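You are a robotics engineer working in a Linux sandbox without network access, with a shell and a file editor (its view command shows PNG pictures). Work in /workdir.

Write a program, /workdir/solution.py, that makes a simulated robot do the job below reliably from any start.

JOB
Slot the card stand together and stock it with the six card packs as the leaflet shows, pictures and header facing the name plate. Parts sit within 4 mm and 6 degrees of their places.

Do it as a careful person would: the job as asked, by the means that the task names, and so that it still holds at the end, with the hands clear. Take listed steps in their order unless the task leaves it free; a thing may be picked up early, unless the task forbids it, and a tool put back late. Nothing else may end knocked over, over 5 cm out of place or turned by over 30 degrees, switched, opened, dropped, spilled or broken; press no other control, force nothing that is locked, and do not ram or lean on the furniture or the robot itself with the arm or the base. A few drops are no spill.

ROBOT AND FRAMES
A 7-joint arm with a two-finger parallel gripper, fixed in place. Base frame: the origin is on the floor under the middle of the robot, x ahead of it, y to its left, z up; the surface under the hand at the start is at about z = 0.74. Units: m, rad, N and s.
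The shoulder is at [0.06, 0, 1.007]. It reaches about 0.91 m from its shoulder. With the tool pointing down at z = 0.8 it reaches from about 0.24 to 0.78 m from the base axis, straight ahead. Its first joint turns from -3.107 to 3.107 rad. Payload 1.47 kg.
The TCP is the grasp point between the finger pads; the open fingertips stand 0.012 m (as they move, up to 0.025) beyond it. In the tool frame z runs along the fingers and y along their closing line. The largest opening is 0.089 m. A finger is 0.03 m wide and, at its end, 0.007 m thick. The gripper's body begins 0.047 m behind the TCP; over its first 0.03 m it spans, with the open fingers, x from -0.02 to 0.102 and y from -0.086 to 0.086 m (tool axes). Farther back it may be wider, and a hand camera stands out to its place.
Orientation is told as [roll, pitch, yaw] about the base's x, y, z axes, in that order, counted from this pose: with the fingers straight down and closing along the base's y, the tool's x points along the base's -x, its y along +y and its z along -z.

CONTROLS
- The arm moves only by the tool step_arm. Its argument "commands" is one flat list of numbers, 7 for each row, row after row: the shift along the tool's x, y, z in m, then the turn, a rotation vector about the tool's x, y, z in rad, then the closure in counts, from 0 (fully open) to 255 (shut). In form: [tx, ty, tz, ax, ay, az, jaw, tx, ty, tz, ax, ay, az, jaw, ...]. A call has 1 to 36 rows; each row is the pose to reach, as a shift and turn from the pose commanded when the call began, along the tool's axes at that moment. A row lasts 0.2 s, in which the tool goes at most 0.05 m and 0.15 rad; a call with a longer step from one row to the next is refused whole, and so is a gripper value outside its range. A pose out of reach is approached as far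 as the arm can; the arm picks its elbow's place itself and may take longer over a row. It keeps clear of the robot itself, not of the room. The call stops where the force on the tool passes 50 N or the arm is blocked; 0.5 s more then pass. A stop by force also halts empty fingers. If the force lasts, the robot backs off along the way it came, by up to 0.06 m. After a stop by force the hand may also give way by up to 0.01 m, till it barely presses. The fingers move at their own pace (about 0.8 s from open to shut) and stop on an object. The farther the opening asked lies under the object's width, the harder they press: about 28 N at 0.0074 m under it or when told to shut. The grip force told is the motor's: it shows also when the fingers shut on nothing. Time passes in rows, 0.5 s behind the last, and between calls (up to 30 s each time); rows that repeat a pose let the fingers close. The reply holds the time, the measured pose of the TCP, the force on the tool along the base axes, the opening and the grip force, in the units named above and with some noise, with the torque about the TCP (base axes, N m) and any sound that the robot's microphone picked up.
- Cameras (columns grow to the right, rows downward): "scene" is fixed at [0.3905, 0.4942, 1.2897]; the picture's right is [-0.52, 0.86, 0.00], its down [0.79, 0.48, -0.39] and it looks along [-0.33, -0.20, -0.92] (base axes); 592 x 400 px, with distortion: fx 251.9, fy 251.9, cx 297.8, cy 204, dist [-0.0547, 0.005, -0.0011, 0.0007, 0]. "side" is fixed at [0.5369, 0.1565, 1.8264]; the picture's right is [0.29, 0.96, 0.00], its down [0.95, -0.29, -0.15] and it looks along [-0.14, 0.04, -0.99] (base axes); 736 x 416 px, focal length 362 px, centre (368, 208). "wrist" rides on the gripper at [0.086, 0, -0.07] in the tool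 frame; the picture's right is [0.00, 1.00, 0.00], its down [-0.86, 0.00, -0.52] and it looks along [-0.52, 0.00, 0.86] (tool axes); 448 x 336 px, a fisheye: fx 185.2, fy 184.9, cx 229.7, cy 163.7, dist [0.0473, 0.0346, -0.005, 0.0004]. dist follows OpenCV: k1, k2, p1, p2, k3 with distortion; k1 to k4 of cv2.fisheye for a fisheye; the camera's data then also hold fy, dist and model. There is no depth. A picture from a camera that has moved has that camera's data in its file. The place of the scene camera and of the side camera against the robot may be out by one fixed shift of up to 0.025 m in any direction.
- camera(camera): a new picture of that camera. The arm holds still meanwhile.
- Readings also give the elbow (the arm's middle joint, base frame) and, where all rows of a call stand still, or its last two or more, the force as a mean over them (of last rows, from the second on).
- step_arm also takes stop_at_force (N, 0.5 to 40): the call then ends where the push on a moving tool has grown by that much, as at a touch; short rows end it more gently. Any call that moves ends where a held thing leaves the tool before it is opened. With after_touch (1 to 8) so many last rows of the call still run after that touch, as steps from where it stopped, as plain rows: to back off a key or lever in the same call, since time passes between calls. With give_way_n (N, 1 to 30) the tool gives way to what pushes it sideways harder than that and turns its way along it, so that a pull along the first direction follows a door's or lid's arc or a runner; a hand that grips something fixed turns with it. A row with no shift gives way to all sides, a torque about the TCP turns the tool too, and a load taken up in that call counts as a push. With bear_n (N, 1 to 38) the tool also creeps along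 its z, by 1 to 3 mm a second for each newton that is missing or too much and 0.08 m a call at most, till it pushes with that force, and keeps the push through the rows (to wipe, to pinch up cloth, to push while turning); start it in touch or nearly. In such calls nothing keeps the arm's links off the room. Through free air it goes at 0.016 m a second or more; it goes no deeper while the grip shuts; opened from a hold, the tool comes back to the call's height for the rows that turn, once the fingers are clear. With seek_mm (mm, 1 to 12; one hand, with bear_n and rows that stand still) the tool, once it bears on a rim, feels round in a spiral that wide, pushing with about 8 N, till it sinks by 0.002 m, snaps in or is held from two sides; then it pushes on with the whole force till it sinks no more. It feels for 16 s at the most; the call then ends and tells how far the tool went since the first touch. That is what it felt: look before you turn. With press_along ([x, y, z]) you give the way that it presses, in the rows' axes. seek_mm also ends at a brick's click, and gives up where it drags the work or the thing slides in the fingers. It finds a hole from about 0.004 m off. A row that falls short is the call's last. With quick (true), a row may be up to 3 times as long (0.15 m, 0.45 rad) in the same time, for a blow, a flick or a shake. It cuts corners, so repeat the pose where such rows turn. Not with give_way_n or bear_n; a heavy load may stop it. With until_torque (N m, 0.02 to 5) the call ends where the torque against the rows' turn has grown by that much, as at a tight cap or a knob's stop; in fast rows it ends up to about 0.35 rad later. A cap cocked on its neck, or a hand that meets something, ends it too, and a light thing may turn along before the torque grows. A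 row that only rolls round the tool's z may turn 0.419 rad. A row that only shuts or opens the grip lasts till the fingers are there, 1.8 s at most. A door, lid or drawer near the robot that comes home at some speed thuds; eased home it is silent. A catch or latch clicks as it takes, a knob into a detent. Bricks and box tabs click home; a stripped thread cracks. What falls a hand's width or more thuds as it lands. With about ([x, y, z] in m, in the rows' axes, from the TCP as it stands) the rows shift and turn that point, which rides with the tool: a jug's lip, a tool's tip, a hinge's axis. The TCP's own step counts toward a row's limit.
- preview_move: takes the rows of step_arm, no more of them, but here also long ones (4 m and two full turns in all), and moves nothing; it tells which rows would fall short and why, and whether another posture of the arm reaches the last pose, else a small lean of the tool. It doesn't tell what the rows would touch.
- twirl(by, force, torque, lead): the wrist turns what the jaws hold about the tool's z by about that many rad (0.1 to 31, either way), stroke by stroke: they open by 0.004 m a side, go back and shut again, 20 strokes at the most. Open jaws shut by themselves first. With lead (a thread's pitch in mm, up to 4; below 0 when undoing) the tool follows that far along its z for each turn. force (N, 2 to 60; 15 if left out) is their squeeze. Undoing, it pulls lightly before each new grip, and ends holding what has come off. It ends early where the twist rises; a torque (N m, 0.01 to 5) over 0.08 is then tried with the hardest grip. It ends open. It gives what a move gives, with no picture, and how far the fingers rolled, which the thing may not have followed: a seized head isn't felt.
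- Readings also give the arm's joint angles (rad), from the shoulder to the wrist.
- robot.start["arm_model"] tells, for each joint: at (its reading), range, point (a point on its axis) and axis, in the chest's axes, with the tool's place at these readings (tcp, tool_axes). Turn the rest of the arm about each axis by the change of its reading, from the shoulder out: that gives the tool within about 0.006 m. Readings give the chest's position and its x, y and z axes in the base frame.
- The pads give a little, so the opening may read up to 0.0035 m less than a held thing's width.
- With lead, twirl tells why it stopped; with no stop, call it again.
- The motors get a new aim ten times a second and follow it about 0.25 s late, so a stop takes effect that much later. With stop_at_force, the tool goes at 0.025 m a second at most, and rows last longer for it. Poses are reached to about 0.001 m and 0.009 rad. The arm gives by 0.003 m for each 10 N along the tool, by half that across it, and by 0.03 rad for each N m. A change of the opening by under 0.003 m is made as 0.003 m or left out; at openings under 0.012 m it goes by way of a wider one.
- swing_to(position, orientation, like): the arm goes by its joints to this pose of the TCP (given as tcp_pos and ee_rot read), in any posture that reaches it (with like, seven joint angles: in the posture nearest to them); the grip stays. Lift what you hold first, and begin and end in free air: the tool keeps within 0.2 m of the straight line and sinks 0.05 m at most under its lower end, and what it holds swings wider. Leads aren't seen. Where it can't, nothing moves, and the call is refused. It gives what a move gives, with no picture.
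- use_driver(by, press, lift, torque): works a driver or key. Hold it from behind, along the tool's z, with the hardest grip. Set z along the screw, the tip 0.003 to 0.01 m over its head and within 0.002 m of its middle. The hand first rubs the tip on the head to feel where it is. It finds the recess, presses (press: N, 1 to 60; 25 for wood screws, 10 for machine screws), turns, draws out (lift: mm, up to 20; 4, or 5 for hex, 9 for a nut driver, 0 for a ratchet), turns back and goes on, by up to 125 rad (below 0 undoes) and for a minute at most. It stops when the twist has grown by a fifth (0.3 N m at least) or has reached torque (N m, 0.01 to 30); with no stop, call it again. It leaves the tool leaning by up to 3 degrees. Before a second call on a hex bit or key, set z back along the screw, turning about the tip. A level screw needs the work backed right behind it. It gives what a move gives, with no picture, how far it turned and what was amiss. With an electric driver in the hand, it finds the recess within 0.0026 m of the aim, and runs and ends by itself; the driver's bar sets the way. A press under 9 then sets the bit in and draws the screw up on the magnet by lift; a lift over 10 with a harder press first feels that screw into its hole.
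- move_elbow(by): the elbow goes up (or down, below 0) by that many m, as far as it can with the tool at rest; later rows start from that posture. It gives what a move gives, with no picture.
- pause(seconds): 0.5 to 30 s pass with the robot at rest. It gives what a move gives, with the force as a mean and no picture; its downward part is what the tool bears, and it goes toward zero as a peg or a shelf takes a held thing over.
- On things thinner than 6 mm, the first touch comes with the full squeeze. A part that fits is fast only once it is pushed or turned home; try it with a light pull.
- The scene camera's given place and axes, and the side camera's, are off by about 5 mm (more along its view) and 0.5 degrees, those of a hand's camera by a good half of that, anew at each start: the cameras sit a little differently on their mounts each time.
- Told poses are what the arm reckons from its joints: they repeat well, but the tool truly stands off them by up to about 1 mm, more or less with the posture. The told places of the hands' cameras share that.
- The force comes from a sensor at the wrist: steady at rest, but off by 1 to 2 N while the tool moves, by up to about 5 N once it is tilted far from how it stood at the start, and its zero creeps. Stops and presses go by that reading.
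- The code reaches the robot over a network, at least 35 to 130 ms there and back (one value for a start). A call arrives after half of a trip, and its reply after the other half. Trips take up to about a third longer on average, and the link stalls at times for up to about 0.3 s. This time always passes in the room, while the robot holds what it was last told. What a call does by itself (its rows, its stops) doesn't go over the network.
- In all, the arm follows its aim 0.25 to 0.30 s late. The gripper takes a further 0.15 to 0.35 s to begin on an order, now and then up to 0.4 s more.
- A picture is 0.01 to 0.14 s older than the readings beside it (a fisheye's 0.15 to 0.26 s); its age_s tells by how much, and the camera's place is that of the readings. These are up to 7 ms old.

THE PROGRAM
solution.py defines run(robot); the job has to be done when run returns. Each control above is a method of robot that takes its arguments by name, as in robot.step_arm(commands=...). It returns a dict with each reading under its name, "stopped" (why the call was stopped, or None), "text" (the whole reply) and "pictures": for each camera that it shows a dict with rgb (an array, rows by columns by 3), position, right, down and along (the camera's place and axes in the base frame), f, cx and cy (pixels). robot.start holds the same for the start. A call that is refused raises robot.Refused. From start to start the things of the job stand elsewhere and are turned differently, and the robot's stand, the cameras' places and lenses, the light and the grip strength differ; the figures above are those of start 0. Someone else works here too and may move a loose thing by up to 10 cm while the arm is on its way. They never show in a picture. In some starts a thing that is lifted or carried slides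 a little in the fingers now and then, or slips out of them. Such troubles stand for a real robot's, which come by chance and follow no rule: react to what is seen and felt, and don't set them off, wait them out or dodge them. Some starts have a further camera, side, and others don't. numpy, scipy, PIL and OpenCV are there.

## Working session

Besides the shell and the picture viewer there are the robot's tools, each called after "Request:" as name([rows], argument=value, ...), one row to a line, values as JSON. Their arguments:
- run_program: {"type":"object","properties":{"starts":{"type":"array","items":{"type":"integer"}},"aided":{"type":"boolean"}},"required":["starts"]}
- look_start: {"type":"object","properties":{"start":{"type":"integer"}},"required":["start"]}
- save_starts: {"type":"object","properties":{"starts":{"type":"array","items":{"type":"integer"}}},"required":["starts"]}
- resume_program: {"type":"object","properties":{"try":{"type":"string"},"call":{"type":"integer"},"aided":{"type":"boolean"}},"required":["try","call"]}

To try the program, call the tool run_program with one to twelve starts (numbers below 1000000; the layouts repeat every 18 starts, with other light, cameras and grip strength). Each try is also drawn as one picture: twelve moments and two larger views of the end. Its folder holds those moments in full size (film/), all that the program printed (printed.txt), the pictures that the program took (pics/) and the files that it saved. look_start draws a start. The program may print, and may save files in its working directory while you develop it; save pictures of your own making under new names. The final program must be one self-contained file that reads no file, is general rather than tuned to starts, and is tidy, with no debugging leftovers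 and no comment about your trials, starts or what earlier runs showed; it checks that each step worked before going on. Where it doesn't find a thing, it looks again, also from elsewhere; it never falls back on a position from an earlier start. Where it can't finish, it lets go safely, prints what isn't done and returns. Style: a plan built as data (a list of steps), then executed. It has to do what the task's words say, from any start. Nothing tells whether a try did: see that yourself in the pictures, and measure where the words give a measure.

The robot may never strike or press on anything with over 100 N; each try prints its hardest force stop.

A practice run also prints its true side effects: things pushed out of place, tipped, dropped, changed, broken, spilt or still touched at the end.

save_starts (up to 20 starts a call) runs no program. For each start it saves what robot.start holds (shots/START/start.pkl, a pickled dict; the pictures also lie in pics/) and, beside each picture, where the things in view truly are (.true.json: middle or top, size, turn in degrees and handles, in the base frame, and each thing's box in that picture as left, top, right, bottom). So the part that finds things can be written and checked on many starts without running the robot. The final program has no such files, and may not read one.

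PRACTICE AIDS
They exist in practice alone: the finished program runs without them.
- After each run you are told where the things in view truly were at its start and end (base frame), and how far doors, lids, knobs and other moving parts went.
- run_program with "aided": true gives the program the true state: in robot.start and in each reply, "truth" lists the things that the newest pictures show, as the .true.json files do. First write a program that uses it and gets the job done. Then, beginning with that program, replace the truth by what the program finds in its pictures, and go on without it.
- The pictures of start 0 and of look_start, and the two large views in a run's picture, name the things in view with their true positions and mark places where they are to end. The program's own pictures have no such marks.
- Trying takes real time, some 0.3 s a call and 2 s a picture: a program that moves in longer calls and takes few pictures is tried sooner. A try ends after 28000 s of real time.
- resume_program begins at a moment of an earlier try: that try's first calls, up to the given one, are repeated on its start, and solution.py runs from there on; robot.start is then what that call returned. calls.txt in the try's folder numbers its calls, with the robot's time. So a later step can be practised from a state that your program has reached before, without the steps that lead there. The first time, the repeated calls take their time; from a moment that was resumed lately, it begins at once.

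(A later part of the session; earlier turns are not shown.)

```bash
cd /workdir; cat src/a_geometry.py src/b_parts.py src/c_camera.py
```

```text
"""Slots the card stand together and stocks it with the six card packs.

The hand's camera finds every part by fitting its known shape to the pictures. PLAN lists the steps in the leaflet's
order. For each one a Worker picks a grip and a free way, measures the part in the fingers against the stand, lowers it
by feel and checks where it ended. After any trouble it looks again and plans anew from what it sees.
"""
import contextlib
import functools
import itertools
from collections import namedtuple

import cv2
import numpy as np
from scipy.ndimage import distance_transform_edt
from scipy.spatial.transform import Rotation

MM = 0.001
DEG = np.pi / 180
X, Y, Z = np.eye(3)


class Trouble(Exception):
    """Something did not go as it should."""


# Pictures that make no sense can also upset the arithmetic.
TROUBLES = Trouble, ArithmeticError, LookupError, ValueError


# ---------------------------------------------------------------- poses

def frame(rotation=np.eye(3), position=(0, 0, 0)):
    pose = np.eye(4)
    pose[:3, :3], pose[:3, 3] = rotation, position
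    return pose


def shift(x=0.0, y=0.0, z=0.0):
    return frame(position=(x, y, z))


def turn(axis, angle):
    return frame(Rotation.from_rotvec(np.multiply(axis, angle)).as_matrix())


def flat(x, y, z, yaw):
    return shift(x, y, z) @ turn(Z, yaw)


def twist(step):
    return frame(Rotation.from_rotvec(step[3:]).as_matrix(), step[:3])


def untwist(pose):
    return np.r_[pose[:3, 3], Rotation.from_matrix(pose[:3, :3]).as_rotvec()]


def inverse(pose):
    return frame(pose[:3, :3].T, -pose[:3, :3].T @ pose[:3, 3])


def apply(pose, points):
    return np.asarray(points) @ pose[:3, :3].T + pose[:3, 3]


def dot(a, b):
    return np.einsum("...j,...j", a, b)


def unit(vectors):
    return vectors / (np.linalg.norm(vectors, axis=-1, keepdims=True) + 1e-12)


def yaw_of(pose):
    return np.arctan2(pose[1, 0], pose[0, 0])


def lean_of(tools):
    return np.arccos(np.clip(-tools[..., 2, 2], -1, 1))


def wrap(angle):
    return (angle + np.pi) % (2 * np.pi) - np.pi


def apart(a, b):
    """Distance and angle between two poses."""
    step = untwist(inverse(a) @ b)
    return np.linalg.norm(step[:3]), np.linalg.norm(step[3:])


# ---------------------------------------------------------------- shapes

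EDGE_SPACING = 1.25 * MM


def box(x, y, z):
    """A box from its spans in mm, as its middle and half size in m."""
    spans = np.array([x, y, z], float) * MM
    return np.array([spans.mean(1), np.ptp(spans, axis=1) / 2])


def within(boxes, points):
    return (np.abs(points[:, None] - boxes[:, 0]) < boxes[:, 1]).all(2).any(1)


def lowest(pose, boxes):
    return (apply(pose, boxes[:, 0])[:, 2] - boxes[:, 1] @ np.abs(pose[2, :3])).min()


def oblong(u, v):
    return [(u[0], v[0]), (u[1], v[0]), (u[1], v[1]), (u[0], v[1])]


def prism(outline, axis, span, only=None):
    """Edges of an anticlockwise outline (mm) drawn out along an axis.

    An edge is its two ends and, for each of its faces, the normal and the way across.
    """
    w, u, v = np.roll(np.eye(3), -axis, axis=0)
    ring = [(a * u + b * v) * MM for a, b in outline]
    low, high = (w * s * MM for s in span)
    edges = []
    for k, here in enumerate(ring):
        before, after = ring[k - 1], ring[(k + 1) % len(ring)]
        out, last = unit(np.cross(after - here, w)), unit(np.cross(here - before, w))
        depth = -out * min(np.ptp(np.array(ring) @ out), 0.03)
        edges.append((here + high, after + high, w, depth, out, low - high))
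        edges.append((here + low, after + low, -w, depth, out, high - low))
        if np.cross(last, out) @ w > 0.5:
            edges.append((here + low, here + high, last, before - here, out, after - here))
    return [e for e in edges if only is None or only((e[0] + e[1]) / 2 / MM)]


def mark(outline, axis, level, facing):
    """Edges of an outline drawn on a face."""
    edges = prism(outline, axis, (level, level))
    normal = np.eye(3)[axis] * facing
    return [(a, b, normal, across, normal, -unit(across)) for a, b, n, across, _, _ in edges if n[axis] > 0.5]


class Shape:
    """A thing's edges, as points to look for in pictures, and the boxes that it fills."""

    def __init__(self, edges, boxes):
        self.boxes = np.array(boxes)
        rows, order = [], []
        for a, b, *faces in edges:
            half = max(0, int((np.linalg.norm(b - a) / 2 - 1.2 * MM) / EDGE_SPACING))
            ticks, tangent = range(-half, half + 1), unit(b - a)
            order += ticks
            rows += [[(a + b) / 2 + tangent * k * EDGE_SPACING, tangent, *faces] for k in ticks]
        rows = np.array(rows).reshape(-1, 6, 3)
        self.points, self.tangents, self.order = rows[:, 0], rows[:, 1], np.array(order, int)
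        self.normals, self.across = rows[:, [2, 4]], rows[:, [3, 5]]


class Body:
    """A thing with a pose, which may ride on another."""

    def __init__(self, name, shape, pose, parent=None):
        self.name, self.shape, self.local, self.parent = name, shape, pose, parent

    @property
    def pose(self):
        return self.local if self.parent is None else self.parent.pose @ self.local

    def put(self, pose, parent=None):
        self.parent = parent
        self.local = pose if parent is None else inverse(parent.pose) @ pose

    def chain(self):
        return [self] + (self.parent.chain() if self.parent else [])

# ---------------------------------------------------------------- the robot

SHOULDER = np.array([0.06, 0.0, 1.007])
DOWN = frame(np.diag([-1.0, 1.0, -1.0]))
CAMERA = shift(0.0863, 0, -0.0687) @ turn(Y, -31.18 * DEG) @ turn(Z, 90 * DEG)
FULL_OPENING = 0.0889


def fingertip(width):
    """How far the fingertips stand beyond the TCP at an opening."""
    return np.sqrt(0.055 ** 2 - (width / 2 - 0.009) ** 2) - 0.0299


@functools.lru_cache(maxsize=64)
def hand_boxes(width):
    """The hand in the tool frame: each finger from its pad up, then body and wrist, and last the camera."""
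    half, tip = width / 2 / MM, fingertip(width) / MM
    boxes = []
    for side in (1, -1):
        for wide, y, z in ((15.5, (0, 7), (39, 0)), (9, (7, 13.5), (39, 9.5)), (15.5, (0, 18), (52, 38)),
                           (13, (0, 35), (72, 51))):
            boxes.append(box((-wide, wide), (side * (half + y[0]), side * (half + y[1])), (tip - z[0], tip - z[1])))
        boxes.append(box((-8, 8), (side * 30, side * (52 + 0.78 * half)), (-85, -33 - 0.3 * half)))
    return np.array(boxes + [box((-27, 27), (-52, 52), (-90, -45)), box((-36, 36), (-52, 52), (-150, -90)),
                             box((-58, -30), (-22, 22), (-123, -81)), box((-52, 52), (-52, 52), (-290, -150)),
                             box((70, 113), (-14, 14), (-102, -62)), box((30, 80), (-7, 7), (-135, -88))])


def reach_left(tool):
    """How much farther the arm could stretch at this pose."""
    axis = tool[..., :3, 2]
    wrist = tool[..., :3, 3] - 0.247 * axis - SHOULDER
    return 0.6488 - np.hypot((wrist * axis).sum(-1), np.linalg.norm(np.cross(wrist, axis), axis=-1) - 0.076)


WRIST_BOXES = np.array([box((-62, 125), (-70, 70), (-60, 55))])
FOREARM_BOXES = np.array([box((-330, 0), (-65, 65), (-62, 62))])
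UPPER_ARM, FOREARM = 0.2977, 0.3512


def arm_links(tool):
    """Pose and boxes of the wrist and of the forearm, with the elbow up."""
    axis = tool[:3, 2]
    top = tool[:3, 3] - 0.247 * axis - SHOULDER
    outward = top
    for _ in range(3):
        across = unit(outward - axis * (outward @ axis))
        wrist = top - 0.076 * across
        span, sideways = np.linalg.norm(wrist), unit(np.cross(Z, wrist))
        bend = np.arccos(min(1, (FOREARM ** 2 + span ** 2 - UPPER_ARM ** 2) / (2 * FOREARM * span)))
        forearm, outward = (unit(wrist) * np.cos(a) + np.cross(sideways, unit(wrist)) * np.sin(a)
                            for a in (bend, bend + 0.22))
    return [(frame(np.array([across, np.cross(axis, across), axis]).T, SHOULDER + wrist), WRIST_BOXES),
            (frame(np.array([forearm, sideways, np.cross(forearm, sideways)]).T, SHOULDER + wrist), FOREARM_BOXES)]


# ---------------------------------------------------------------- the kit (mm)

TABLE, MAT = 0.740, 0.746
PLY = (-2.5, 2.5)
SLOT_ROWS = (-52.5, -17.5, 17.5, 52.5)
STEP_TOPS = (42, 76, 110, 144)


def notch(middle, mouth, floor):
    """A slot with a chamfered mouth, as it is met going anticlockwise round a panel."""
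    way = np.sign(floor - mouth)
    half = [(4.7, mouth), (3.2, mouth + 3 * way), (3.2, floor)]
    return [(middle - way * w, v) for w, v in half] + [(middle + way * w, v) for w, v in half[::-1]]


def side_shape(inward):
    outline = [(-65, 11.5), (-55, 11.5), (-55, 0), (55, 0), (55, 11.5), (65, 11.5)]
    boxes, edges = [box(PLY, (-55, 55), (0, 12))], []
    for row, top in zip(SLOT_ROWS[::-1], STEP_TOPS[::-1]):
        outline += [(min(row + 13.1, 65), top), *notch(row, top, top - 16), (max(row - 12.4, -65), top)]
        boxes.append(box(PLY, (row - 12.4, 65), (max(top - 34, 11.5), top)))
        if top > STEP_TOPS[0]:
            boxes.append(box(PLY, (row - 17, row), (top - 34, top - 17)))
            ledge = sorted((2.5 * inward, 9.5 * inward)), (row - 28.5, row - 6.5), (top - 64, top - 59)
            boxes.append(box(*ledge))
            edges += prism(oblong(*ledge[:2]), 2, ledge[2], lambda at: abs(at[0]) > 4 and at[2] > top - 60)
    return Shape(edges + prism(outline, 0, PLY), boxes)


def panel_shape(height, depth, arch=0):
    top = [(80 * np.cos(a), height + arch * np.sin(a)) for a in np.linspace(0, np.pi, 15)] if arch else []
    outline = [(-98, 0), *notch(-85, 0, depth), *notch(85, 0, depth), (98, 0), (98, height), *top, (-98, height)]
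    boxes = [box((-98, 98), PLY, (0, height))]
    boxes += [box((-x, x), PLY, (height, z - 0.3)) for x, z in top[1:7]]
    return Shape(prism([(z, x) for x, z in outline[::-1]], 1, PLY), boxes)


def block_shape(*blocks, marks=(), only=None):
    edges = [edge for x, y, z in blocks for edge in prism(oblong(x, y), 2, z, only)]
    return Shape(edges + list(marks), [box(*block) for block in blocks])


PLINTH = block_shape(((-105, 105), (-75, 75), (-18, 0)), only=lambda at: at[2] > -5 and at[1] > -70,
                     marks=[edge for x in (-85, 85) for edge in mark(oblong((x - 3.2, x + 3.2), (-56, 56)), 2, 0, 1)])
LEFT_SIDE, RIGHT_SIDE = side_shape(1), side_shape(-1)
LOW_RAIL, TALL_RAIL, HEADER = panel_shape(38, 12.5), panel_shape(72, 46.5), panel_shape(100, 46.5, arch=25)
SHELF = block_shape(((-81, 81), (-14.4, 14.4), (0, 4)), ((-2, 2), (-14.4, 14.4), (4, 53)))
PACK = block_shape(((-38, 38), (-10, 10), (-38, 38)), marks=mark(oblong((-30.5, 30.5), (-30.5, 30.5)), 1, -10, -1))
FRONT = PACK.normals[..., 1] < -0.5
PACK.across[FRONT] = 7.5 * MM * unit(PACK.across[FRONT])
RACK = block_shape(((-60, 60), (-14, 264), (0, 18)), only=lambda at: at[2] > 10)
LEAFLET = block_shape(((-211, 211), (0, 303), (-4, 0)))

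SHAPES = {"left side": LEFT_SIDE, "right side": RIGHT_SIDE, "low rail": LOW_RAIL, "tall rail": TALL_RAIL,
          "header": HEADER, "shelf": SHELF, "rose pack": PACK, "sunflower pack": PACK, "strawberry pack": PACK}

FIXTURES = PLINTH, RACK
PLYWOOD = LEFT_SIDE, RIGHT_SIDE, LOW_RAIL, TALL_RAIL, SHELF
QUARTERS = [turn(Y, k * 90 * DEG) for k in range(4)]
HALF_TURN = turn(Z, np.pi)
FLIPS = np.eye(4), HALF_TURN

# How a thing may be found on a level face.
LIES = {shape: [np.eye(4), *(turn(axis, angle * DEG) for axis in axes for angle in (-90, 90))] for shape, axes in (
    (PLINTH, ()), (RACK, ()), (PACK, [X]), (SHELF, [X]), (LOW_RAIL, [X]), (TALL_RAIL, [X]), (HEADER, [X]),
    (LEFT_SIDE, [Y]), (RIGHT_SIDE, [Y]))}

# How a part may be set down on the mat, best first.
RESTS = {shape: LIES[shape][1:] for shape in (LEFT_SIDE, RIGHT_SIDE, LOW_RAIL, TALL_RAIL, HEADER)}
RESTS.update({SHELF: LIES[SHELF], PACK: [*LIES[PACK][:2], *QUARTERS[1::2]]})
RESTS = {shape: [shift(*-apply(lie, shape.points.mean(0))[:2], -lowest(lie, shape.boxes)) @ lie for lie in lies]
         for shape, lies in RESTS.items()}

# How a panel can stand in a slot of the rack.
STANCES = {shape: [np.eye(4), *(shift(z=0.098) @ QUARTERS[k] @ shift(z=-height / 2) for k in (1, 3))]
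           for shape, height in ((LOW_RAIL, 0.038), (TALL_RAIL, 0.072), (HEADER, 0.1))}
STANCES.update({shape: [turn(Z, -90 * DEG), turn(Z, -90 * DEG) @ shift(z=0.065) @ turn(X, -90 * DEG) @ shift(z=-0.072)]
                for shape in (LEFT_SIDE, RIGHT_SIDE)})

# The panels as they are packed, in the frame of the rack, whose origin lies on the mat under the first slot.
RACK_SLOTS = [(name, flat(0, y * MM, 0.006, yaw * DEG)) for name, y, yaw in (
    ("low rail", 0, 0), ("tall rail", 45, 0), ("tall rail", 90, 0),
    ("left side", 140, -90), ("right side", 195, -90), ("header", 250, 0))]

# The bench, in a frame on the middle of the mat: mat, table and the bounds of the working space.
BENCH = block_shape(((-389, 389), (-284, 284), (-6, 0)), ((-670, 620), (-300, 590), (-50, -6)),
                    ((650, 700), (-900, 900), (0, 900)), only=lambda at: at[2] > -1 and at[0] < 400)
MAT_SIZE = 2 * BENCH.boxes[0, 1, :2]
LEAFLET_PLACE = shift(0, 0.0843, 0.0036) @ turn(X, 60 * DEG)

# ---------------------------------------------------------------- pictures

LENS_CIRCLE = 222
EDGE_NOISE = 0.8
PROFILE_STEP = 0.25


class Picture:
    """A picture in linear light, with its lens, the hand that took it and the camera's mount on that hand."""

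    def __init__(self, data, mount, width):
        self.rgb = data["rgb"].astype(np.float32) ** 2 / 255
        axes = np.array([data["right"], data["down"], data["along"]]).T
        told = frame(Rotation.from_matrix(axes).as_matrix(), data["position"])
        self.hand, self.mount, self.width = Body("hand", None, told @ inverse(CAMERA)), mount, width
        self.focal = np.array([data["f"], data.get("fy", data["f"])])
        self.centre = np.array([data["cx"], data["cy"]])
        self.dist = data["dist"]
        spots = self.grid()[60:280:7, 70:380:7].reshape(-1, 2)
        self.grain = np.percentile(edge_profiles(self, spots, np.tile((0.6, 0.8), (len(spots), 1)), PROFILE_STEP), 45)

    @property
    def pose(self):
        return self.hand.pose @ self.mount.local

    def bend(self, angle):
        k, a2 = self.dist, angle * angle
        return angle * (1 + a2 * (k[0] + a2 * (k[1] + a2 * (k[2] + a2 * k[3]))))

    def pixels(self, local):
        """Pixels of points given in the camera's frame."""
        off = np.hypot(local[..., 0], local[..., 1]) + 1e-12
        return local[..., :2] * (self.bend(np.arctan2(off, local[..., 2])) / off)[..., None] * self.focal + self.centre

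    def project(self, points):
        return self.pixels(apply(inverse(self.pose), points))

    def grid(self):
        return np.stack(np.indices(self.rgb.shape[:2])[::-1], axis=-1)

    def rays(self):
        """The direction of each pixel, in the base frame."""
        plane, angles = (self.grid() - self.centre) / self.focal, np.linspace(0, 1.5, 200)
        angle = np.interp(np.linalg.norm(plane, axis=-1, keepdims=True), self.bend(angles), angles)
        return np.dstack([unit(plane) * np.sin(angle), np.cos(angle)]) @ self.pose[:3, :3].T

    def inside(self, pixels, margin=3):
        framed = (pixels > margin) & (pixels < np.array(self.rgb.shape[1::-1]) - 1 - margin)
        return framed.all(-1) & (np.linalg.norm(pixels - self.centre, axis=-1) < LENS_CIRCLE - margin)


def sample(image, pixels, method=cv2.INTER_LINEAR):
    grid = pixels.astype(np.float32).reshape(-1, pixels.shape[-2], 2)
    values = cv2.remap(image, grid, None, method)
    return values.reshape(pixels.shape[:-1] + image.shape[2:])


def hidden(eye, points, pose, boxes, grow=0.0):
    """Which points lie behind one of the boxes, seen from the eye."""
    back = inverse(pose)
    start = apply(back, points)
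    way = apply(back, eye) - start
    way = np.where(np.abs(way) < 1e-9, 1e-9, way)[:, None]
    middle = (boxes[:, 0] - start[:, None]) / way
    half = (boxes[:, 1] + grow) / np.abs(way)
    return (np.maximum((middle - half).max(-1), 0) < np.minimum((middle + half).min(-1), 1)).any(-1)


def in_view(picture, points, things):
    """Which points neither the hand nor one of these things hides."""
    eye, shows = picture.pose[:3, 3], np.ones(len(points), bool)
    points = points + 0.004 * unit(eye - points)
    blockers = [(body.pose, body.shape.boxes, MM) for body in things if body.shape is not BENCH]
    for pose, boxes, grow in [(picture.hand.pose, hand_boxes(picture.width)[:-2], 2 * MM), *blockers]:
        if shows.any():
            shows[shows] = ~hidden(eye, points[shows], pose, boxes, grow)
    return shows


def give(x=0.0, y=0.0, z=0.0, roll=0.0, pitch=0.0, yaw=0.0):
    """How far a pose may be off, along and about its own axes, in mm and degrees."""
    return np.r_[np.array([x, y, z]) * MM, np.array([roll, pitch, yaw]) * DEG] + 1e-7


def clear_edges(picture, body, things):
    """The edge points of a body that the picture shows well: their numbers, pixels and normals."""
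    shape, pose, eye = body.shape, body.pose, picture.pose[:3, 3]
    to_camera = inverse(picture.pose) @ pose
    pixels = picture.pixels(apply(to_camera, shape.points))
    along = picture.pixels(apply(to_camera, shape.points + EDGE_SPACING * shape.tangents)) - pixels
    stride = np.ceil(2.2 / np.linalg.norm(along, axis=1).clip(1e-3)).astype(int)
    index = np.flatnonzero(picture.inside(pixels, 6) & (stride < 12) & (shape.order % stride == 0))
    points, normals = shape.points[index], unit(along)[:, ::-1] * (1, -1)
    facing = np.einsum("nkj,nj->nk", shape.normals[index], apply(inverse(pose), eye) - points) > 0
    spread = picture.pixels(apply(to_camera, points[:, None] + shape.across[index])) - pixels[index, None]
    spread = np.abs(np.einsum("nkj,nj->nk", spread, normals[index])) * facing
    index = index[(spread >= 2.4).any(1) & ~((spread > 0.35) & (spread < 2.4)).any(1)]
    raised = apply(pose, shape.points + 0.3 * MM * shape.normals.sum(1))
    index = index[~hidden(eye, raised[index], pose, shape.boxes)]
    index = index[in_view(picture, raised[index], [other for other in things if other is not body])]
    return index, pixels[index], normals[index]


def edge_profiles(picture, pixels, normals, reach):
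    """How strong a colour step there is at each offset from the pixels, along their normals."""
    count = int(reach / PROFILE_STEP) + 3
    lines = pixels[:, None] + PROFILE_STEP * np.arange(-count, count + 1)[:, None] * normals[:, None]
    sideways = (normals[:, ::-1] * (1, -1))[:, None]
    colours = sum(sample(picture.rgb, lines + k * sideways, cv2.INTER_CUBIC) for k in (-1, 0, 1)) / 3
    slope = colours[:, 6:] - colours[:, :-6]
    grey = slope.mean(-1, keepdims=True)
    level = 1.6 * cv2.blur(colours.mean(-1), (21, 1))[:, 3:-3].clip(0) + 4
    return np.sqrt(grey[..., 0] ** 2 + 1.5 * ((slope - grey) ** 2).sum(-1)) / level


def nearest_edges(profiles):
    """The likeliest edge in each profile: its offset and its strength."""
    left, middle, right = profiles[:, :-2], profiles[:, 1:-1], profiles[:, 2:]
    at = PROFILE_STEP * (np.arange(middle.shape[1]) - middle.shape[1] // 2)
    rank = np.sqrt(middle) * np.exp(-(at / at[-1]) ** 2) * ((middle >= left) & (middle > right))
    rows, best = np.arange(len(profiles)), rank.argmax(1)
    left, middle, right = left[rows, best], middle[rows, best], right[rows, best]
    fine = 0.5 * (left - right) / np.minimum(left - 2 * middle + right, -1e-6)
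    return at[best] + PROFILE_STEP * fine.clip(-0.8, 0.8), middle * (rank[rows, best] > 0)


def edge_slopes(picture, body, index, normals, movers):
    """The pixels of edge points, and how far each goes along its normal with each shift and turn of each mover."""
    back = inverse(picture.pose)
    local = apply(back @ body.pose, body.shape.points[index])
    pixels = picture.pixels(local)
    slope = ((picture.pixels(local[:, None] + 1e-5 * np.eye(3)) - pixels[:, None]) * normals[:, None]).sum(-1) / 1e-5
    rows = np.zeros((len(index), len(movers), 6))
    links = [(link, back @ link.pose, 1) for link in body.chain()]
    for link, pose, sign in [*links, (picture.hand, back @ picture.hand.pose, -1), (picture.mount, np.eye(4), -1)]:
        if link in movers:
            both = np.hstack([slope @ pose[:3, :3], np.cross(local - pose[:3, 3], slope) @ pose[:3, :3]])
            rows[:, movers.index(link)] += sign * both
    return pixels, rows


def best_move(profiles, offsets, slopes):
    """The move, in units of its give, that brings the most points onto edges; found by narrowing samples."""
    random = np.random.default_rng(0)
    spread = np.percentile(np.linalg.norm(slopes, axis=1), 80)
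    tries, size = np.vstack([np.zeros(6), 1.2 * random.normal(size=(900, 6))]), 1.0
    while True:
        blur = int(0.3 * size * spread / PROFILE_STEP)
        table = cv2.dilate(profiles / (profiles + 0.1), np.ones((1, 2 * blur + 1)))
        at = ((offsets + tries @ slopes.T) / PROFILE_STEP + table.shape[1] / 2).astype(int).clip(0, table.shape[1] - 1)
        best = tries[np.argsort(0.15 * (tries ** 2).sum(1) - table[np.arange(len(table)), at].sum(1))[:20]]
        if size * spread < 0.7:
            return best[0]
        size *= 0.4
        tries = np.vstack([best, np.repeat(best, 20, axis=0) + size * random.normal(size=(400, 6))])


def fit(pictures, bodies, things, free):
    """Moves what is free, each within its give, till the bodies' edges lie on the edges in the pictures.

    Gives, for each body, how many edge points were found and how many should show, for the edges along each axis.
    """
    movers, sigma = list(free), np.array(list(free.values()))
    total = np.zeros_like(sigma)

    def visible():
        sights = [(picture, body, *clear_edges(picture, body, things)) for picture in pictures for body in bodies]
        return [sight for sight in sights if len(sight[2])]

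    def advance(step):
        total[:] += step
        for mover, part in zip(movers, step * sigma):
            mover.local = mover.local @ twist(part)

    sights = visible()
    if sights and movers:
        slopes = sigma * np.vstack([edge_slopes(p, body, index, normals, movers)[1]
                                    for p, body, index, _, normals in sights])
        spread = np.linalg.norm(slopes, axis=2)
        reach = min(3 * np.percentile(np.linalg.norm(spread, axis=1), 99) + 2, 40)
        profiles = np.vstack([edge_profiles(p, pixels, normals, reach) for p, _, _, pixels, normals in sights])
        step = np.zeros_like(sigma)
        for k in np.flatnonzero(spread.max(0) > 1):
            mine = spread[:, k] > 1e-3
            step[k] = best_move(profiles[mine], np.einsum("nmj,mj->n", slopes[mine], step), slopes[mine, k])
        advance(step)
    for reach in (3, 2, 1.75)[:3 if movers else 1]:
        matches, found = [], {body: np.zeros((2, 3)) for body in bodies}
        for picture, body, index, pixels, normals in visible():
            offset, strength = nearest_edges(edge_profiles(picture, pixels, normals, reach))
            weight = np.clip((strength - 1.2 * picture.grain) / 0.1, 0, 1)
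            hits = (strength > 2.5 * picture.grain) & (np.abs(offset) < 1)
            axes = np.abs(body.shape.tangents[index]).argmax(1)
            found[body] += np.bincount(axes, hits, 3), np.bincount(axes, None, 3)
            matches.append((picture, body, index, pixels + offset[:, None] * normals, normals, weight))
        for scale in np.geomspace(reach / 2, reach / 4.5, 3 if movers else 0):
            matrix, vector = np.eye(total.size), -total.ravel()
            for picture, body, index, target, normals, weight in matches:
                pixels, rows = edge_slopes(picture, body, index, normals, movers)
                rows, miss = (rows * sigma).reshape(len(index), -1), ((target - pixels) * normals).sum(1)
                trust = weight / (1 + (miss / scale) ** 2) ** 2 / EDGE_NOISE ** 2
                matrix += rows.T @ (rows * trust[:, None])
                vector += rows.T @ (trust * miss)
            advance(np.linalg.solve(matrix, vector).reshape(total.shape))
    return found


def share(found):
    """What part of a thing's edges was found."""
    hits, count = found.sum(1)
    return hits / (count + 2)


def amiss(found, least):
    """Whether too few edges were found, in all or along one axis, for a thing to be where it was looked for."""
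    hits, count = found
    return hits.sum() + 5 < least * count.sum() or (hits + 3 < 0.75 * least * count).any()
```

```bash
cd /workdir; cat src/d_finder.py
```

```text
# ---------------------------------------------------------------- finding things

GROUND = np.stack(np.meshgrid(np.arange(-1.2, 1.3, 0.006), np.arange(-1.2, 1.2, 0.006), MAT), axis=-1)[:, :, 0]
SPACE = np.mgrid[-0.36:0.6:0.009, -0.31:0.34:0.009, 0.002:0.2:0.012].reshape(3, -1).T


def white_of(pictures):
    """The colour of white things, from the brightest pixels that are not burnt out."""
    colours = np.vstack([picture.rgb[::4, ::4].reshape(-1, 3) for picture in pictures])
    colours = colours[colours.max(1) < 235]
    return np.median(colours[colours.min(1) > np.percentile(colours.min(1), 85)], axis=0)


def blue_ground(picture):
    """Which points of the ground the picture shows in the mat's blue."""
    pixels = picture.project(GROUND)
    red, green, blue = np.moveaxis(sample(cv2.blur(picture.rgb, (3, 3)), pixels) / white_of([picture]), -1, 0)
    mask = picture.inside(pixels) & (blue > 1.55 * red + 0.01) & (blue > 1.2 * green)
    return cv2.morphologyEx(mask.astype(np.uint8), cv2.MORPH_OPEN, np.ones((4, 4))) > 0


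def mat_frame(points):
    """The frame on the middle of the mat, with y away from the robot, or None if these points do not span it."""
    fits = []
    for yaw in np.arange(0, 360, 0.25) * DEG:
        low, high = np.percentile(points[::3] @ turn(Z, yaw)[:3, :2], (0.2, 99.8), axis=0)
        if high[0] - low[0] > high[1] - low[1] and low[1] + high[1] > 0:
            fits.append((np.prod(high - low), yaw, low, high))
    _, yaw, low, high = min(fits)
    if (np.abs(high - low - MAT_SIZE) < (0.03, 0.06)).all():
        return turn(Z, yaw) @ shift((low[0] + high[0]) / 2, low[1] + MAT_SIZE[1] / 2 - 0.01, MAT)
    return None


# Each hue is a range of log(red / green) and log(blue / green): its two ends and its width.
HUES = {
    "blue": ((-0.48, 0.72), (-0.22, 0.47), 0.08),
    "white": ((-0.03, 0.02), (0.16, -0.13), 0.07),
    "walnut": ((0.24, -0.1), (0.62, -0.52), 0.08),
    "pine": ((0.21, -0.42), (0.47, -0.8), 0.08),
    "oak": ((0.26, -0.2), (0.8, -1.2), 0.15),
    "plum": ((1.3, 0.62), (1.7, 0.8), 0.12),
    "pink": ((0.62, 0.24), (0.9, 0.33), 0.1),
    "yellow": ((0.27, -1.35), (0.44, -2.7), 0.14),
    "red": ((1.6, 0.15), (2.3, 0.22), 0.25),
}
CARD = ("white", box((-30, 30), (-11, -9), (-30, 30))), (None, box((-20, 20), (-11, -9), (-24, 24)))

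# The hue of each thing, and the patches on it that have another.
LOOKS = {
    "bench": ("white", ("blue", BENCH.boxes[0] + (0 * Z, np.full(3, 0.1 * MM)))),
    "rack": ("oak",),
    "plinth": ("walnut", ("white", box((-50, 50), (-74, -61), (-1, 1)))),
    "left side": ("oak",), "right side": ("oak",), "low rail": ("oak",), "tall rail": ("oak",),
    "header": ("plum", ("white", box((-52, 52), (-3, -2), (89, 114)))),
    "shelf": ("pine",),
    "rose pack": ("pink", *CARD), "sunflower pack": ("yellow", *CARD), "strawberry pack": ("red", *CARD),
}


def hue_numbers(name, points):
    """The hue at points on a thing, as its number; one past the last for what has no one hue."""
    ground, *patches = LOOKS.get(name, (None,))
    hues = [*HUES, None]
    numbers = np.full(len(points), hues.index(ground))
    for hue, (middle, half) in patches:
        numbers[(np.abs(points - middle) < half).all(1)] = hues.index(hue)
    return numbers


def skin(family):
    """Points spread evenly over a thing and what rides on it, in no order, with their normals and hues."""
    rows = []
    for body in family:
        boxes, seat = body.shape.boxes, inverse(family[0].pose) @ body.pose
        areas = np.cumsum(np.repeat(4 * np.prod(boxes[:, 1], axis=1, keepdims=True) / boxes[:, 1], 2))
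        ranks = np.linspace(0, 1, int(areas[-1] / (4 * MM) ** 2))
        steps = np.outer(np.arange(len(ranks)) + 0.5, 1.1673039782614 ** -np.arange(1.0, 5)) % 1
        faces = np.searchsorted(areas, steps[:, 3] * areas[-1])
        normals = np.eye(3)[faces // 2 % 3] * (faces % 2 * 2 - 1)[:, None]
        points = boxes[faces // 6, 0] + boxes[faces // 6, 1] * np.where(normals == 0, 2 * steps[:, :3] - 1, normals)
        bare = ~within(boxes, points + 0.1 * MM * normals)
        columns = apply(seat, points), normals @ seat[:3, :3].T, hue_numbers(body.name, points), ranks
        rows.append(np.column_stack(columns)[bare])
    rows = np.vstack(rows)
    rows = rows[np.argsort(rows[:, 7])]
    rows = rows[rows[:, 6] < len(HUES)]
    return rows[:, :3], rows[:, 3:6], rows[:, 6].astype(int)


class Sight:
    """What a picture shows that the known things do not account for."""

    def __init__(self, picture, white, things):
        self.picture, self.rays = picture, picture.rays().reshape(-1, 3)
        light = np.log(cv2.GaussianBlur(picture.rgb, (0, 0), 0.8) / white + 0.004).reshape(-1, 3)
        chroma = light[:, ::2] - light[:, 1:2]
        self.hues = np.ones((len(HUES) + 1, len(chroma)), np.float32)
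        for k, (start, end, width) in enumerate(HUES.values()):
            way, off = np.subtract(end, start), chroma - start
            off -= np.clip(off @ way / (way @ way), 0, 1)[:, None] * way
            self.hues[k] = 1 / (1 + ((off ** 2).sum(1) / width ** 2) ** 2)
        self.vague = 0.3 - 0.6 * self.hues[2:-1].max(0)
        self.depth = np.where(picture.inside(picture.grid()), 9.0, 0.0).ravel()
        self.known, self.faces = 1 - self.hues[5:-1].max(0), np.zeros(len(chroma), np.float32)
        self.cover(None, picture.hand.pose, hand_boxes(picture.width)[:-2] + (0 * Z, np.full(3, 2 * MM)))
        for body in things:
            self.cover(body.name, body.pose, body.shape.boxes)

    def cover(self, name, pose, boxes):
        """Takes a known thing into account: it hides what is behind it and explains its own hue."""
        eye = apply(inverse(pose), self.picture.pose[:3, 3])
        for middle, half in boxes:
            towards = pose[:3, :3] @ (middle - eye)
            clear = towards @ towards - half @ half
            index = np.flatnonzero(self.rays @ towards > (np.sqrt(clear) if clear > 0 else -np.inf))
            ways = self.rays[index] @ pose[:3, :3] + 1e-12
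            through, across = (middle - eye) / ways, half / np.abs(ways)
            near = (through - across).max(1)
            hit = (near > 0) & (near < (through + across).min(1)) & (near < self.depth[index])
            index, points = index[hit], eye + ways[hit] * near[hit, None]
            self.depth[index], self.known[index] = near[hit], self.hues[hue_numbers(name, points), index]
            plain = name in LOOKS and name not in PRINTS
            self.faces[index] = plain * (self.faces.max() + 1 + (through - across)[hit].argmax(1))

    def lookup(self, local):
        """For points in the camera's frame: their pixels' numbers, their distances and whether they show."""
        height, width = self.picture.rgb.shape[:2]
        column, row = np.moveaxis(self.picture.pixels(local) + 0.5, -1, 0).astype(int)
        index = row.clip(0, height - 1) * width + column.clip(0, width - 1)
        distance = np.sqrt(dot(local, local))
        return index, distance, distance < self.depth[index] + 0.004

    def gains(self, index, hues):
        """How much better than the known things these hues fit at these pixels, and how far that can be told."""
        own, known = self.hues[hues, index], self.known[index]
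        return own - known + (1 - own) * (1 - known) * self.vague[index], 1 - own * known

    def strange_edges(self):
        """For each pixel: whether a new edge could be told there, how far off the nearest one is, in pixels,
        and the normal of the plane through that edge and the eye, in the camera's frame."""
        picture, size = self.picture, self.picture.rgb.shape[:2]
        light = np.log(cv2.GaussianBlur(picture.rgb, (0, 0), 0.6) + 3)
        slope = ((np.gradient(light, axis=1) + 1j * np.gradient(light, axis=0)) ** 2).sum(-1)
        slope = cv2.GaussianBlur(slope.real, (0, 0), 0.9) + 1j * cv2.GaussianBlur(slope.imag, (0, 0), 0.9)
        strength, angle = np.sqrt(np.abs(slope)).astype(np.float32), np.angle(slope) / 2
        across = np.dstack([np.cos(angle), np.sin(angle)])
        ridge = strength >= np.maximum(*(sample(strength, picture.grid() + way * across) for way in (1, -1)))
        faces = self.faces.reshape(size)
        telling = (faces > 0) & (cv2.morphologyEx(faces, cv2.MORPH_GRADIENT, np.ones((3, 3))) == 0)
        strong = strength > 0.03 + 2 * np.median(strength[telling])
        edges = telling & ridge & strong & (self.hues[0].reshape(size) < 0.7)
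        rays = (self.rays @ picture.pose[:3, :3]).reshape(*size, 3)
        along = np.gradient(rays, axis=0) * across[..., :1] - np.gradient(rays, axis=1) * across[..., 1:]
        distance, nearest = distance_transform_edt(~edges, return_indices=True)
        return telling.ravel(), distance.ravel(), unit(np.cross(rays, along))[tuple(nearest)].reshape(-1, 3)


class Hunt:
    """The search for one thing, with what rides on it, in what the pictures leave unexplained."""

    def __init__(self, sights, family, bench):
        self.sights, self.shape, self.bench = sights, family[0].shape, bench
        self.points, self.normals, self.hues = skin(family)
        self.middle = (self.points.min(0) + self.points.max(0)) / 2
        self.random = np.random.default_rng(len(sights))
        self.level, self.tried = True, []

    def gain(self, poses, count):
        """How much of the pictures the thing explains in each pose, and what part that is of all that would show."""
        total, most = np.zeros((2, len(poses)))
        for sight in self.sights:
            seen = inverse(sight.picture.pose) @ poses
            turned = seen[:, :3, :3].transpose(0, 2, 1)
            local = self.points[:count] @ turned + seen[:, None, :3, 3]
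            index, distance, shows = sight.lookup(local)
            gain, telling = sight.gains(index, self.hues[:count])
            weight = shows * (-dot(local, self.normals[:count] @ turned) / distance).clip(0)
            total, most = total + (weight * gain).mean(1), most + (weight * telling).mean(1)
        return total, total / (most + 0.1)

    def merits(self, poses, count):
        total, purity = self.gain(poses, count)
        return total * np.abs(purity) ** 1.5

    def grounded(self, poses):
        floor = MAT - (poses[..., 2, :3] @ self.points[:300].T).min(-1)
        poses[..., 2, 3] = floor if self.level else np.maximum(floor - 0.007, poses[..., 2, 3])
        return poses

    def seeds(self, count):
        """Random poses through the places that show the thing's hue from all sides."""
        space = apply(self.bench, SPACE[SPACE[:, 2] < 0.1] if self.level else SPACE)
        votes = np.zeros(len(space))
        for sight in self.sights:
            index, _, shows = sight.lookup(apply(inverse(sight.picture.pose), space))
            gain, _ = sight.gains(index, np.bincount(self.hues).argmax())
            votes += shows * np.where(gain < 0, 2 * gain, gain)
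        chances = (votes - 0.25 * votes.max()).clip(1e-9)
        poses = np.tile(np.eye(4), (count, 1, 1))
        if self.level:
            yaws = Rotation.from_rotvec(np.outer(self.random.uniform(0, 2 * np.pi, count), Z)).as_matrix()
            poses[:, :3, :3] = yaws @ self.random.choice(LIES[self.shape], count)[:, :3, :3]
        else:
            poses[:, :3, :3] = Rotation.from_quat(self.random.normal(size=(count, 4))).as_matrix()
        through = np.einsum("nij,nj->ni", poses[:, :3, :3], self.random.choice(self.points, count))
        poses[:, :3, 3] = self.random.choice(space, count, p=chances / chances.sum()) - through
        return self.grounded(poses)

    def climb(self, poses, sizes, count):
        """Improves each pose by random moves of these sizes."""
        freedom, tries = ((1, 1, 0, 0, 0, 18), 16) if self.level else ((1, 1, 1, 18, 18, 18), 32)
        for size in sizes:
            steps = size * self.random.normal(size=(len(poses), tries, 6)) * freedom
            steps *= self.random.random(steps.shape) < 0.7 * (np.arange(tries) > 0)[:, None]
            turns = Rotation.from_rotvec(steps[..., 3:].reshape(-1, 3)).as_matrix().reshape(-1, tries, 3, 3)
            moved = np.repeat(poses[:, None], tries, axis=1)
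            moved[..., :3, :3] = turns @ moved[..., :3, :3]
            moved[..., :3, 3] += steps[..., :3] + (poses[:, None] - moved)[..., :3, :3] @ self.middle
            merits = self.merits(self.grounded(moved).reshape(-1, 4, 4), count).reshape(-1, tries)
            poses = moved[np.arange(len(poses)), merits.argmax(1)]
        return poses

    def best(self, poses, count, keep):
        """The best of these poses on the bench, less those that fill the same space as a better or a tried one."""
        spread, kept = np.diag(2 * self.points.std(0)), list(self.tried)

        def bulk(pose):
            return np.c_[pose[:3, :3] @ spread @ pose[:3, :3].T, apply(pose, self.middle)]

        bulks = [bulk(pose) for pose in kept]
        for pose in poses[np.argsort(-self.merits(poses, count))[:20 * keep]]:
            fresh = not bulks or np.linalg.norm(np.array(bulks) - bulk(pose), axis=(1, 2)).min() > 0.014
            on_bench = apply(inverse(self.bench) @ pose, self.middle)[0] > SPACE[0, 0]
            if fresh and on_bench and len(kept) < len(self.tried) + keep:
                kept.append(pose)
                bulks.append(bulk(pose))
        return np.array(kept[len(self.tried):]).reshape(-1, 4, 4)

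    def flipped(self, poses):
        """Each pose with its half turns, which fill about the same space."""
        middle = max(self.shape.boxes, key=lambda box: box[1].prod())[0]
        flips = [shift(*middle) @ turn(axis, np.pi) @ shift(*-middle) for axis in (0 * Z, Z, X, Y)]
        return (poses[:, None] @ np.array(flips[:2 if self.shape in FIXTURES else 4])).reshape(-1, 4, 4)

    def candidates(self, level):
        """A few new poses that fit the hues well: flat on the bench, or else in any way."""
        self.level = level
        poses = self.best(self.seeds(4000 if level else 9000), 60, 40)
        poses = self.best(self.climb(poses, np.geomspace(0.015, 0.005, 6), 80), 300, 8)
        poses = self.best(self.climb(self.flipped(poses), np.geomspace(0.008, 0.003, 5), 160), 600, 6)
        poses = self.climb(poses, np.geomspace(0.004, 0.001, 5), 400)
        self.tried += list(poses)
        return poses


class Trace(Hunt):
    """The same search by edges instead of hues, for wood that has fallen on wood."""

    def __init__(self, sights, family, bench):
        super().__init__(sights, family, bench)
        self.maps = [sight.strange_edges() for sight in sights]
        self.order = self.random.permutation(len(self.shape.points))

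    def merits(self, poses, count):
        """How much more of the thing's edges would lie on new edges in the pictures than by chance."""
        shape, chosen, total = self.shape, self.order[:count], np.zeros(len(poses))
        for sight, (telling, off, planes) in zip(self.sights, self.maps):
            seen = inverse(sight.picture.pose) @ poses
            turned = seen[:, :3, :3].transpose(0, 2, 1)
            local, tangents = shape.points[chosen] @ turned + seen[:, None, :3, 3], shape.tangents[chosen] @ turned
            index, distance, shows = sight.lookup(local)
            facing = np.minimum(*(dot(local, shape.normals[chosen, k] @ turned) for k in (0, 1))) < 0
            length = np.sqrt(1.001 - (dot(local, tangents) / distance) ** 2)
            askew = dot(planes[index], tangents) / length
            match = 1 / (1 + (off[index] / 1.5) ** 2 + (askew / 0.15) ** 2)
            total += (shows * facing * telling[index] * length * (match - 0.15)).mean(1)
        return total

    def wires(self):
        """Points in space, with their directions, that lie on new edges in three pictures or more."""
        points = []
        for sight, (_, off, _) in zip(self.sights, self.maps):
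            if (off == 0).any():
                index, eye = self.random.choice(np.flatnonzero(off == 0), 60000), sight.picture.pose[:3, 3]
                distance = sight.depth[index] - 0.004 - 0.2 * self.random.random(len(index)) ** 2
                points.append(eye + sight.rays[index] * distance[:, None])
        points, normals = np.vstack([*points, Z]), []
        for sight, (_, off, planes) in zip(self.sights, self.maps):
            index, _, shows = sight.lookup(apply(inverse(sight.picture.pose), points))
            normals.append((shows & (off[index] < 1.1))[:, None] * planes[index] @ sight.picture.pose[:3, :3].T)
        normals = np.stack(normals, axis=1)
        likely = np.argsort(-normals.any(2).sum(1))[:20000]
        points, normals = points[likely], normals[likely]
        spread, axes = np.linalg.eigh(normals.transpose(0, 2, 1) @ normals)
        votes = (normals.any(2) * (np.abs(normals @ axes[..., :1])[..., 0] < 0.07)).sum(1) + spread[:, 1].clip(0, 0.3)
        best = np.argsort(-votes)[:1500]
        return points[best], axes[best, :, 0]

    def seeds(self, count):
        """Random poses that lay an edge of the thing along such a point."""
        points, ways = self.wires()
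        wire, own = self.random.integers(len(points), size=count), self.random.choice(self.order, count)
        frames = []
        for first in (ways[wire] * self.random.choice((1, -1), (count, 1)), self.shape.tangents[own]):
            second = unit(np.cross(first, self.random.normal(size=(count, 3))))
            frames.append(np.stack([first, second, np.cross(first, second)], axis=2))
        poses = np.tile(np.eye(4), (count, 1, 1))
        poses[:, :3, :3] = frames[0] @ frames[1].transpose(0, 2, 1)
        poses[:, :3, 3] = points[wire] - np.einsum("nij,nj->ni", poses[:, :3, :3], self.shape.points[own])
        return poses


def leeway(body, along, across):
    """The give of a thing, in mm and degrees alike: as it slides on a level face, and as it lifts or tips."""
    up = np.abs(body.pose[2, :3])
    across *= body.shape not in FIXTURES
    return give(*(along + (across - along) * up), *(across + (along - across) * up))


def settled(body):
    """The pose of a thing made to rest flat on the table, the mat or the plinth, or None if it does not."""
    pose = body.pose
    down = np.abs(pose[2, :3]).argmax()
    axis = np.cross(pose[:3, down] * np.sign(pose[2, down]), Z)
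    pose = frame(turn(axis, 1)[:3, :3] @ pose[:3, :3], pose[:3, 3])
    drop = min((level - lowest(pose, body.shape.boxes) for level in (TABLE, MAT, MAT + 0.018)), key=abs)
    return shift(z=drop) @ pose if np.linalg.norm(axis) < 2 * DEG and abs(drop) < 2.5 * MM else None


def find(sights, family, things, hints=()):
    """Looks for a thing, first where hinted, and puts it where it fits the pictures best. Tells if it fits well."""
    body, pictures, bench = family[0], [sight.picture for sight in sights], things[0].pose
    hunt, rivals = Hunt(sights, family, bench), [Hunt(sights, [Body(name, PACK, bench)], bench) for name in PRINTS]
    trace = Trace(sights, family, bench) if body.shape in PLYWOOD else None
    trials = [(0, 0, 0, body.pose)]

    def weigh(poses, tipping):
        for pose in poses:
            body.put(pose)
            for size in (4, 1.5):
                found = sum(fit(pictures, family, things + family, {body: leeway(body, size, tipping * size)}).values())
            (total,), (purity,) = hunt.gain(body.pose[None], 1500)
            own = body.shape is not PACK or all(rival.gain(body.pose[None], 1500)[0] < total + 0.01 for rival in rivals)
            lines = trace.merits(body.pose[None], 2000)[0] if trace else 0
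            signs = total * (own and purity > 0.08) + max(0, lines - 0.2)
            free = body.shape not in (SHELF, PACK) or Room(things).gap(body.pose, body.shape.boxes) > -0.004
            sound = share(found) * (free and signs > 0.05 and found[0].sum() > 25 and not amiss(found, 0.6))
            trials.append((signs * sound ** 4, sound, len(trials), body.pose))

    weigh(hints, 0.5)
    for way, level in ((hunt, True), (hunt, body.shape in FIXTURES), (trace, False)) * 2:
        if way and max(trials)[1] < 0.82:
            poses = way.candidates(level)
            weigh(poses[:2] if body.shape in FIXTURES else poses, 0.7 if level else 1)
    if body.shape not in (*FIXTURES, PACK) and max(trials)[1]:
        weigh(hunt.flipped(max(trials)[3][None])[1:], 1)
    poses = np.array([max(trials)[3], max(trials)[3] @ HALF_TURN])
    body.put(poses[hunt.merits(poses, 5000).argmax() if body.shape in (PLINTH, PACK, HEADER) else 0])
    return max(trials)[1] > 0.68


# The ink of each picture in tenths, every ten degrees clockwise from the top on two circles (mm).
# The sunflower's heart sits a little above the middle.
PRINTS = {
    "rose pack": {19: "000288870000000005775000000057770000", 23: "000028710000000001660000000007710000"},
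    "sunflower pack": {8: "999999999887665555555556678899999999", 9: "999998876555555555555555555567889999"},
    "strawberry pack": {19: "338700999986600757077799980067675207", 23: "017110023001010200004268757043041000"},
}
CLOCK = np.array([(np.sin(a), 0, np.cos(a)) for a in np.arange(36) * 10 * DEG])
SQUARE = CLOCK / np.abs(CLOCK).max(1, keepdims=True)


def true_turn(pictures, body, things):
    """The turn that brings a pack's pose in line with its printed front, or None if the pictures ask for none."""
    circles, hue = PRINTS[body.name], np.array(HUES[LOOKS[body.name][0]][0])
    spots = np.vstack([*(radius * CLOCK for radius in circles), 27 * SQUARE, 34 * SQUARE]) * MM - 0.0102 * Y
    inks, scores = np.array([list(map(int, circle)) for circle in circles.values()]) / 10, np.zeros((2, 4))
    for picture, (side, flip) in itertools.product(pictures, enumerate(FLIPS)):
        pose, eye = body.pose @ flip, picture.pose[:3, 3]
        points, sight = apply(pose, spots), pose[:3, 3] - eye
        pixels, facing = picture.project(points), unit(sight) @ pose[:3, 1]
        shows = (picture.inside(pixels) & in_view(picture, points, [b for b in things if b is not body])).reshape(4, 36)
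        rim, sharpness = shows[2] & shows[3], facing / np.linalg.norm(sight)
        if facing < 0.25 or rim.sum() < 8:
            continue
        colours = sample(picture.rgb, pixels.reshape(4, 36, 2)) + 0.5
        tint = np.log(colours[3, rim] / colours[2, rim])
        framed = np.median((tint[:, ::2] - tint[:, 1:2]) @ hue) / (hue @ hue)
        scores[side] += min(1, 0.3 * sharpness, 1.5 * rim.mean() * facing) * np.clip(5 * framed - 1, -1, 1)
        paper = np.max([np.roll(colours[2, :, 1] * shows[2], k) for k in range(-2, 3)], axis=0)
        clear = shows[:2] & (paper > 0)
        if framed > 0.2 and clear.any(1).all():
            def pattern(ink):
                return np.concatenate([row[ok] - row[ok].mean() for row, ok in zip(ink, clear)])
            seen = pattern(-np.minimum(colours[:2, :, 1] / (paper + 1e-6), 1))
            misfits = np.array([((seen - pattern(np.roll(inks, 9 * k, axis=1))) ** 2).sum() for k in range(4)])
            scores[side] -= min(1, 0.15 * sharpness) ** 2 * clear.mean() * (misfits - misfits.min()) / (72 * inks.var())
    scores[0] += 0.15
    scores[:, 0] += 0.05
    side, quarter = np.unravel_index(scores.argmax(), scores.shape)
    return FLIPS[side] @ QUARTERS[quarter] if side or quarter else None
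```

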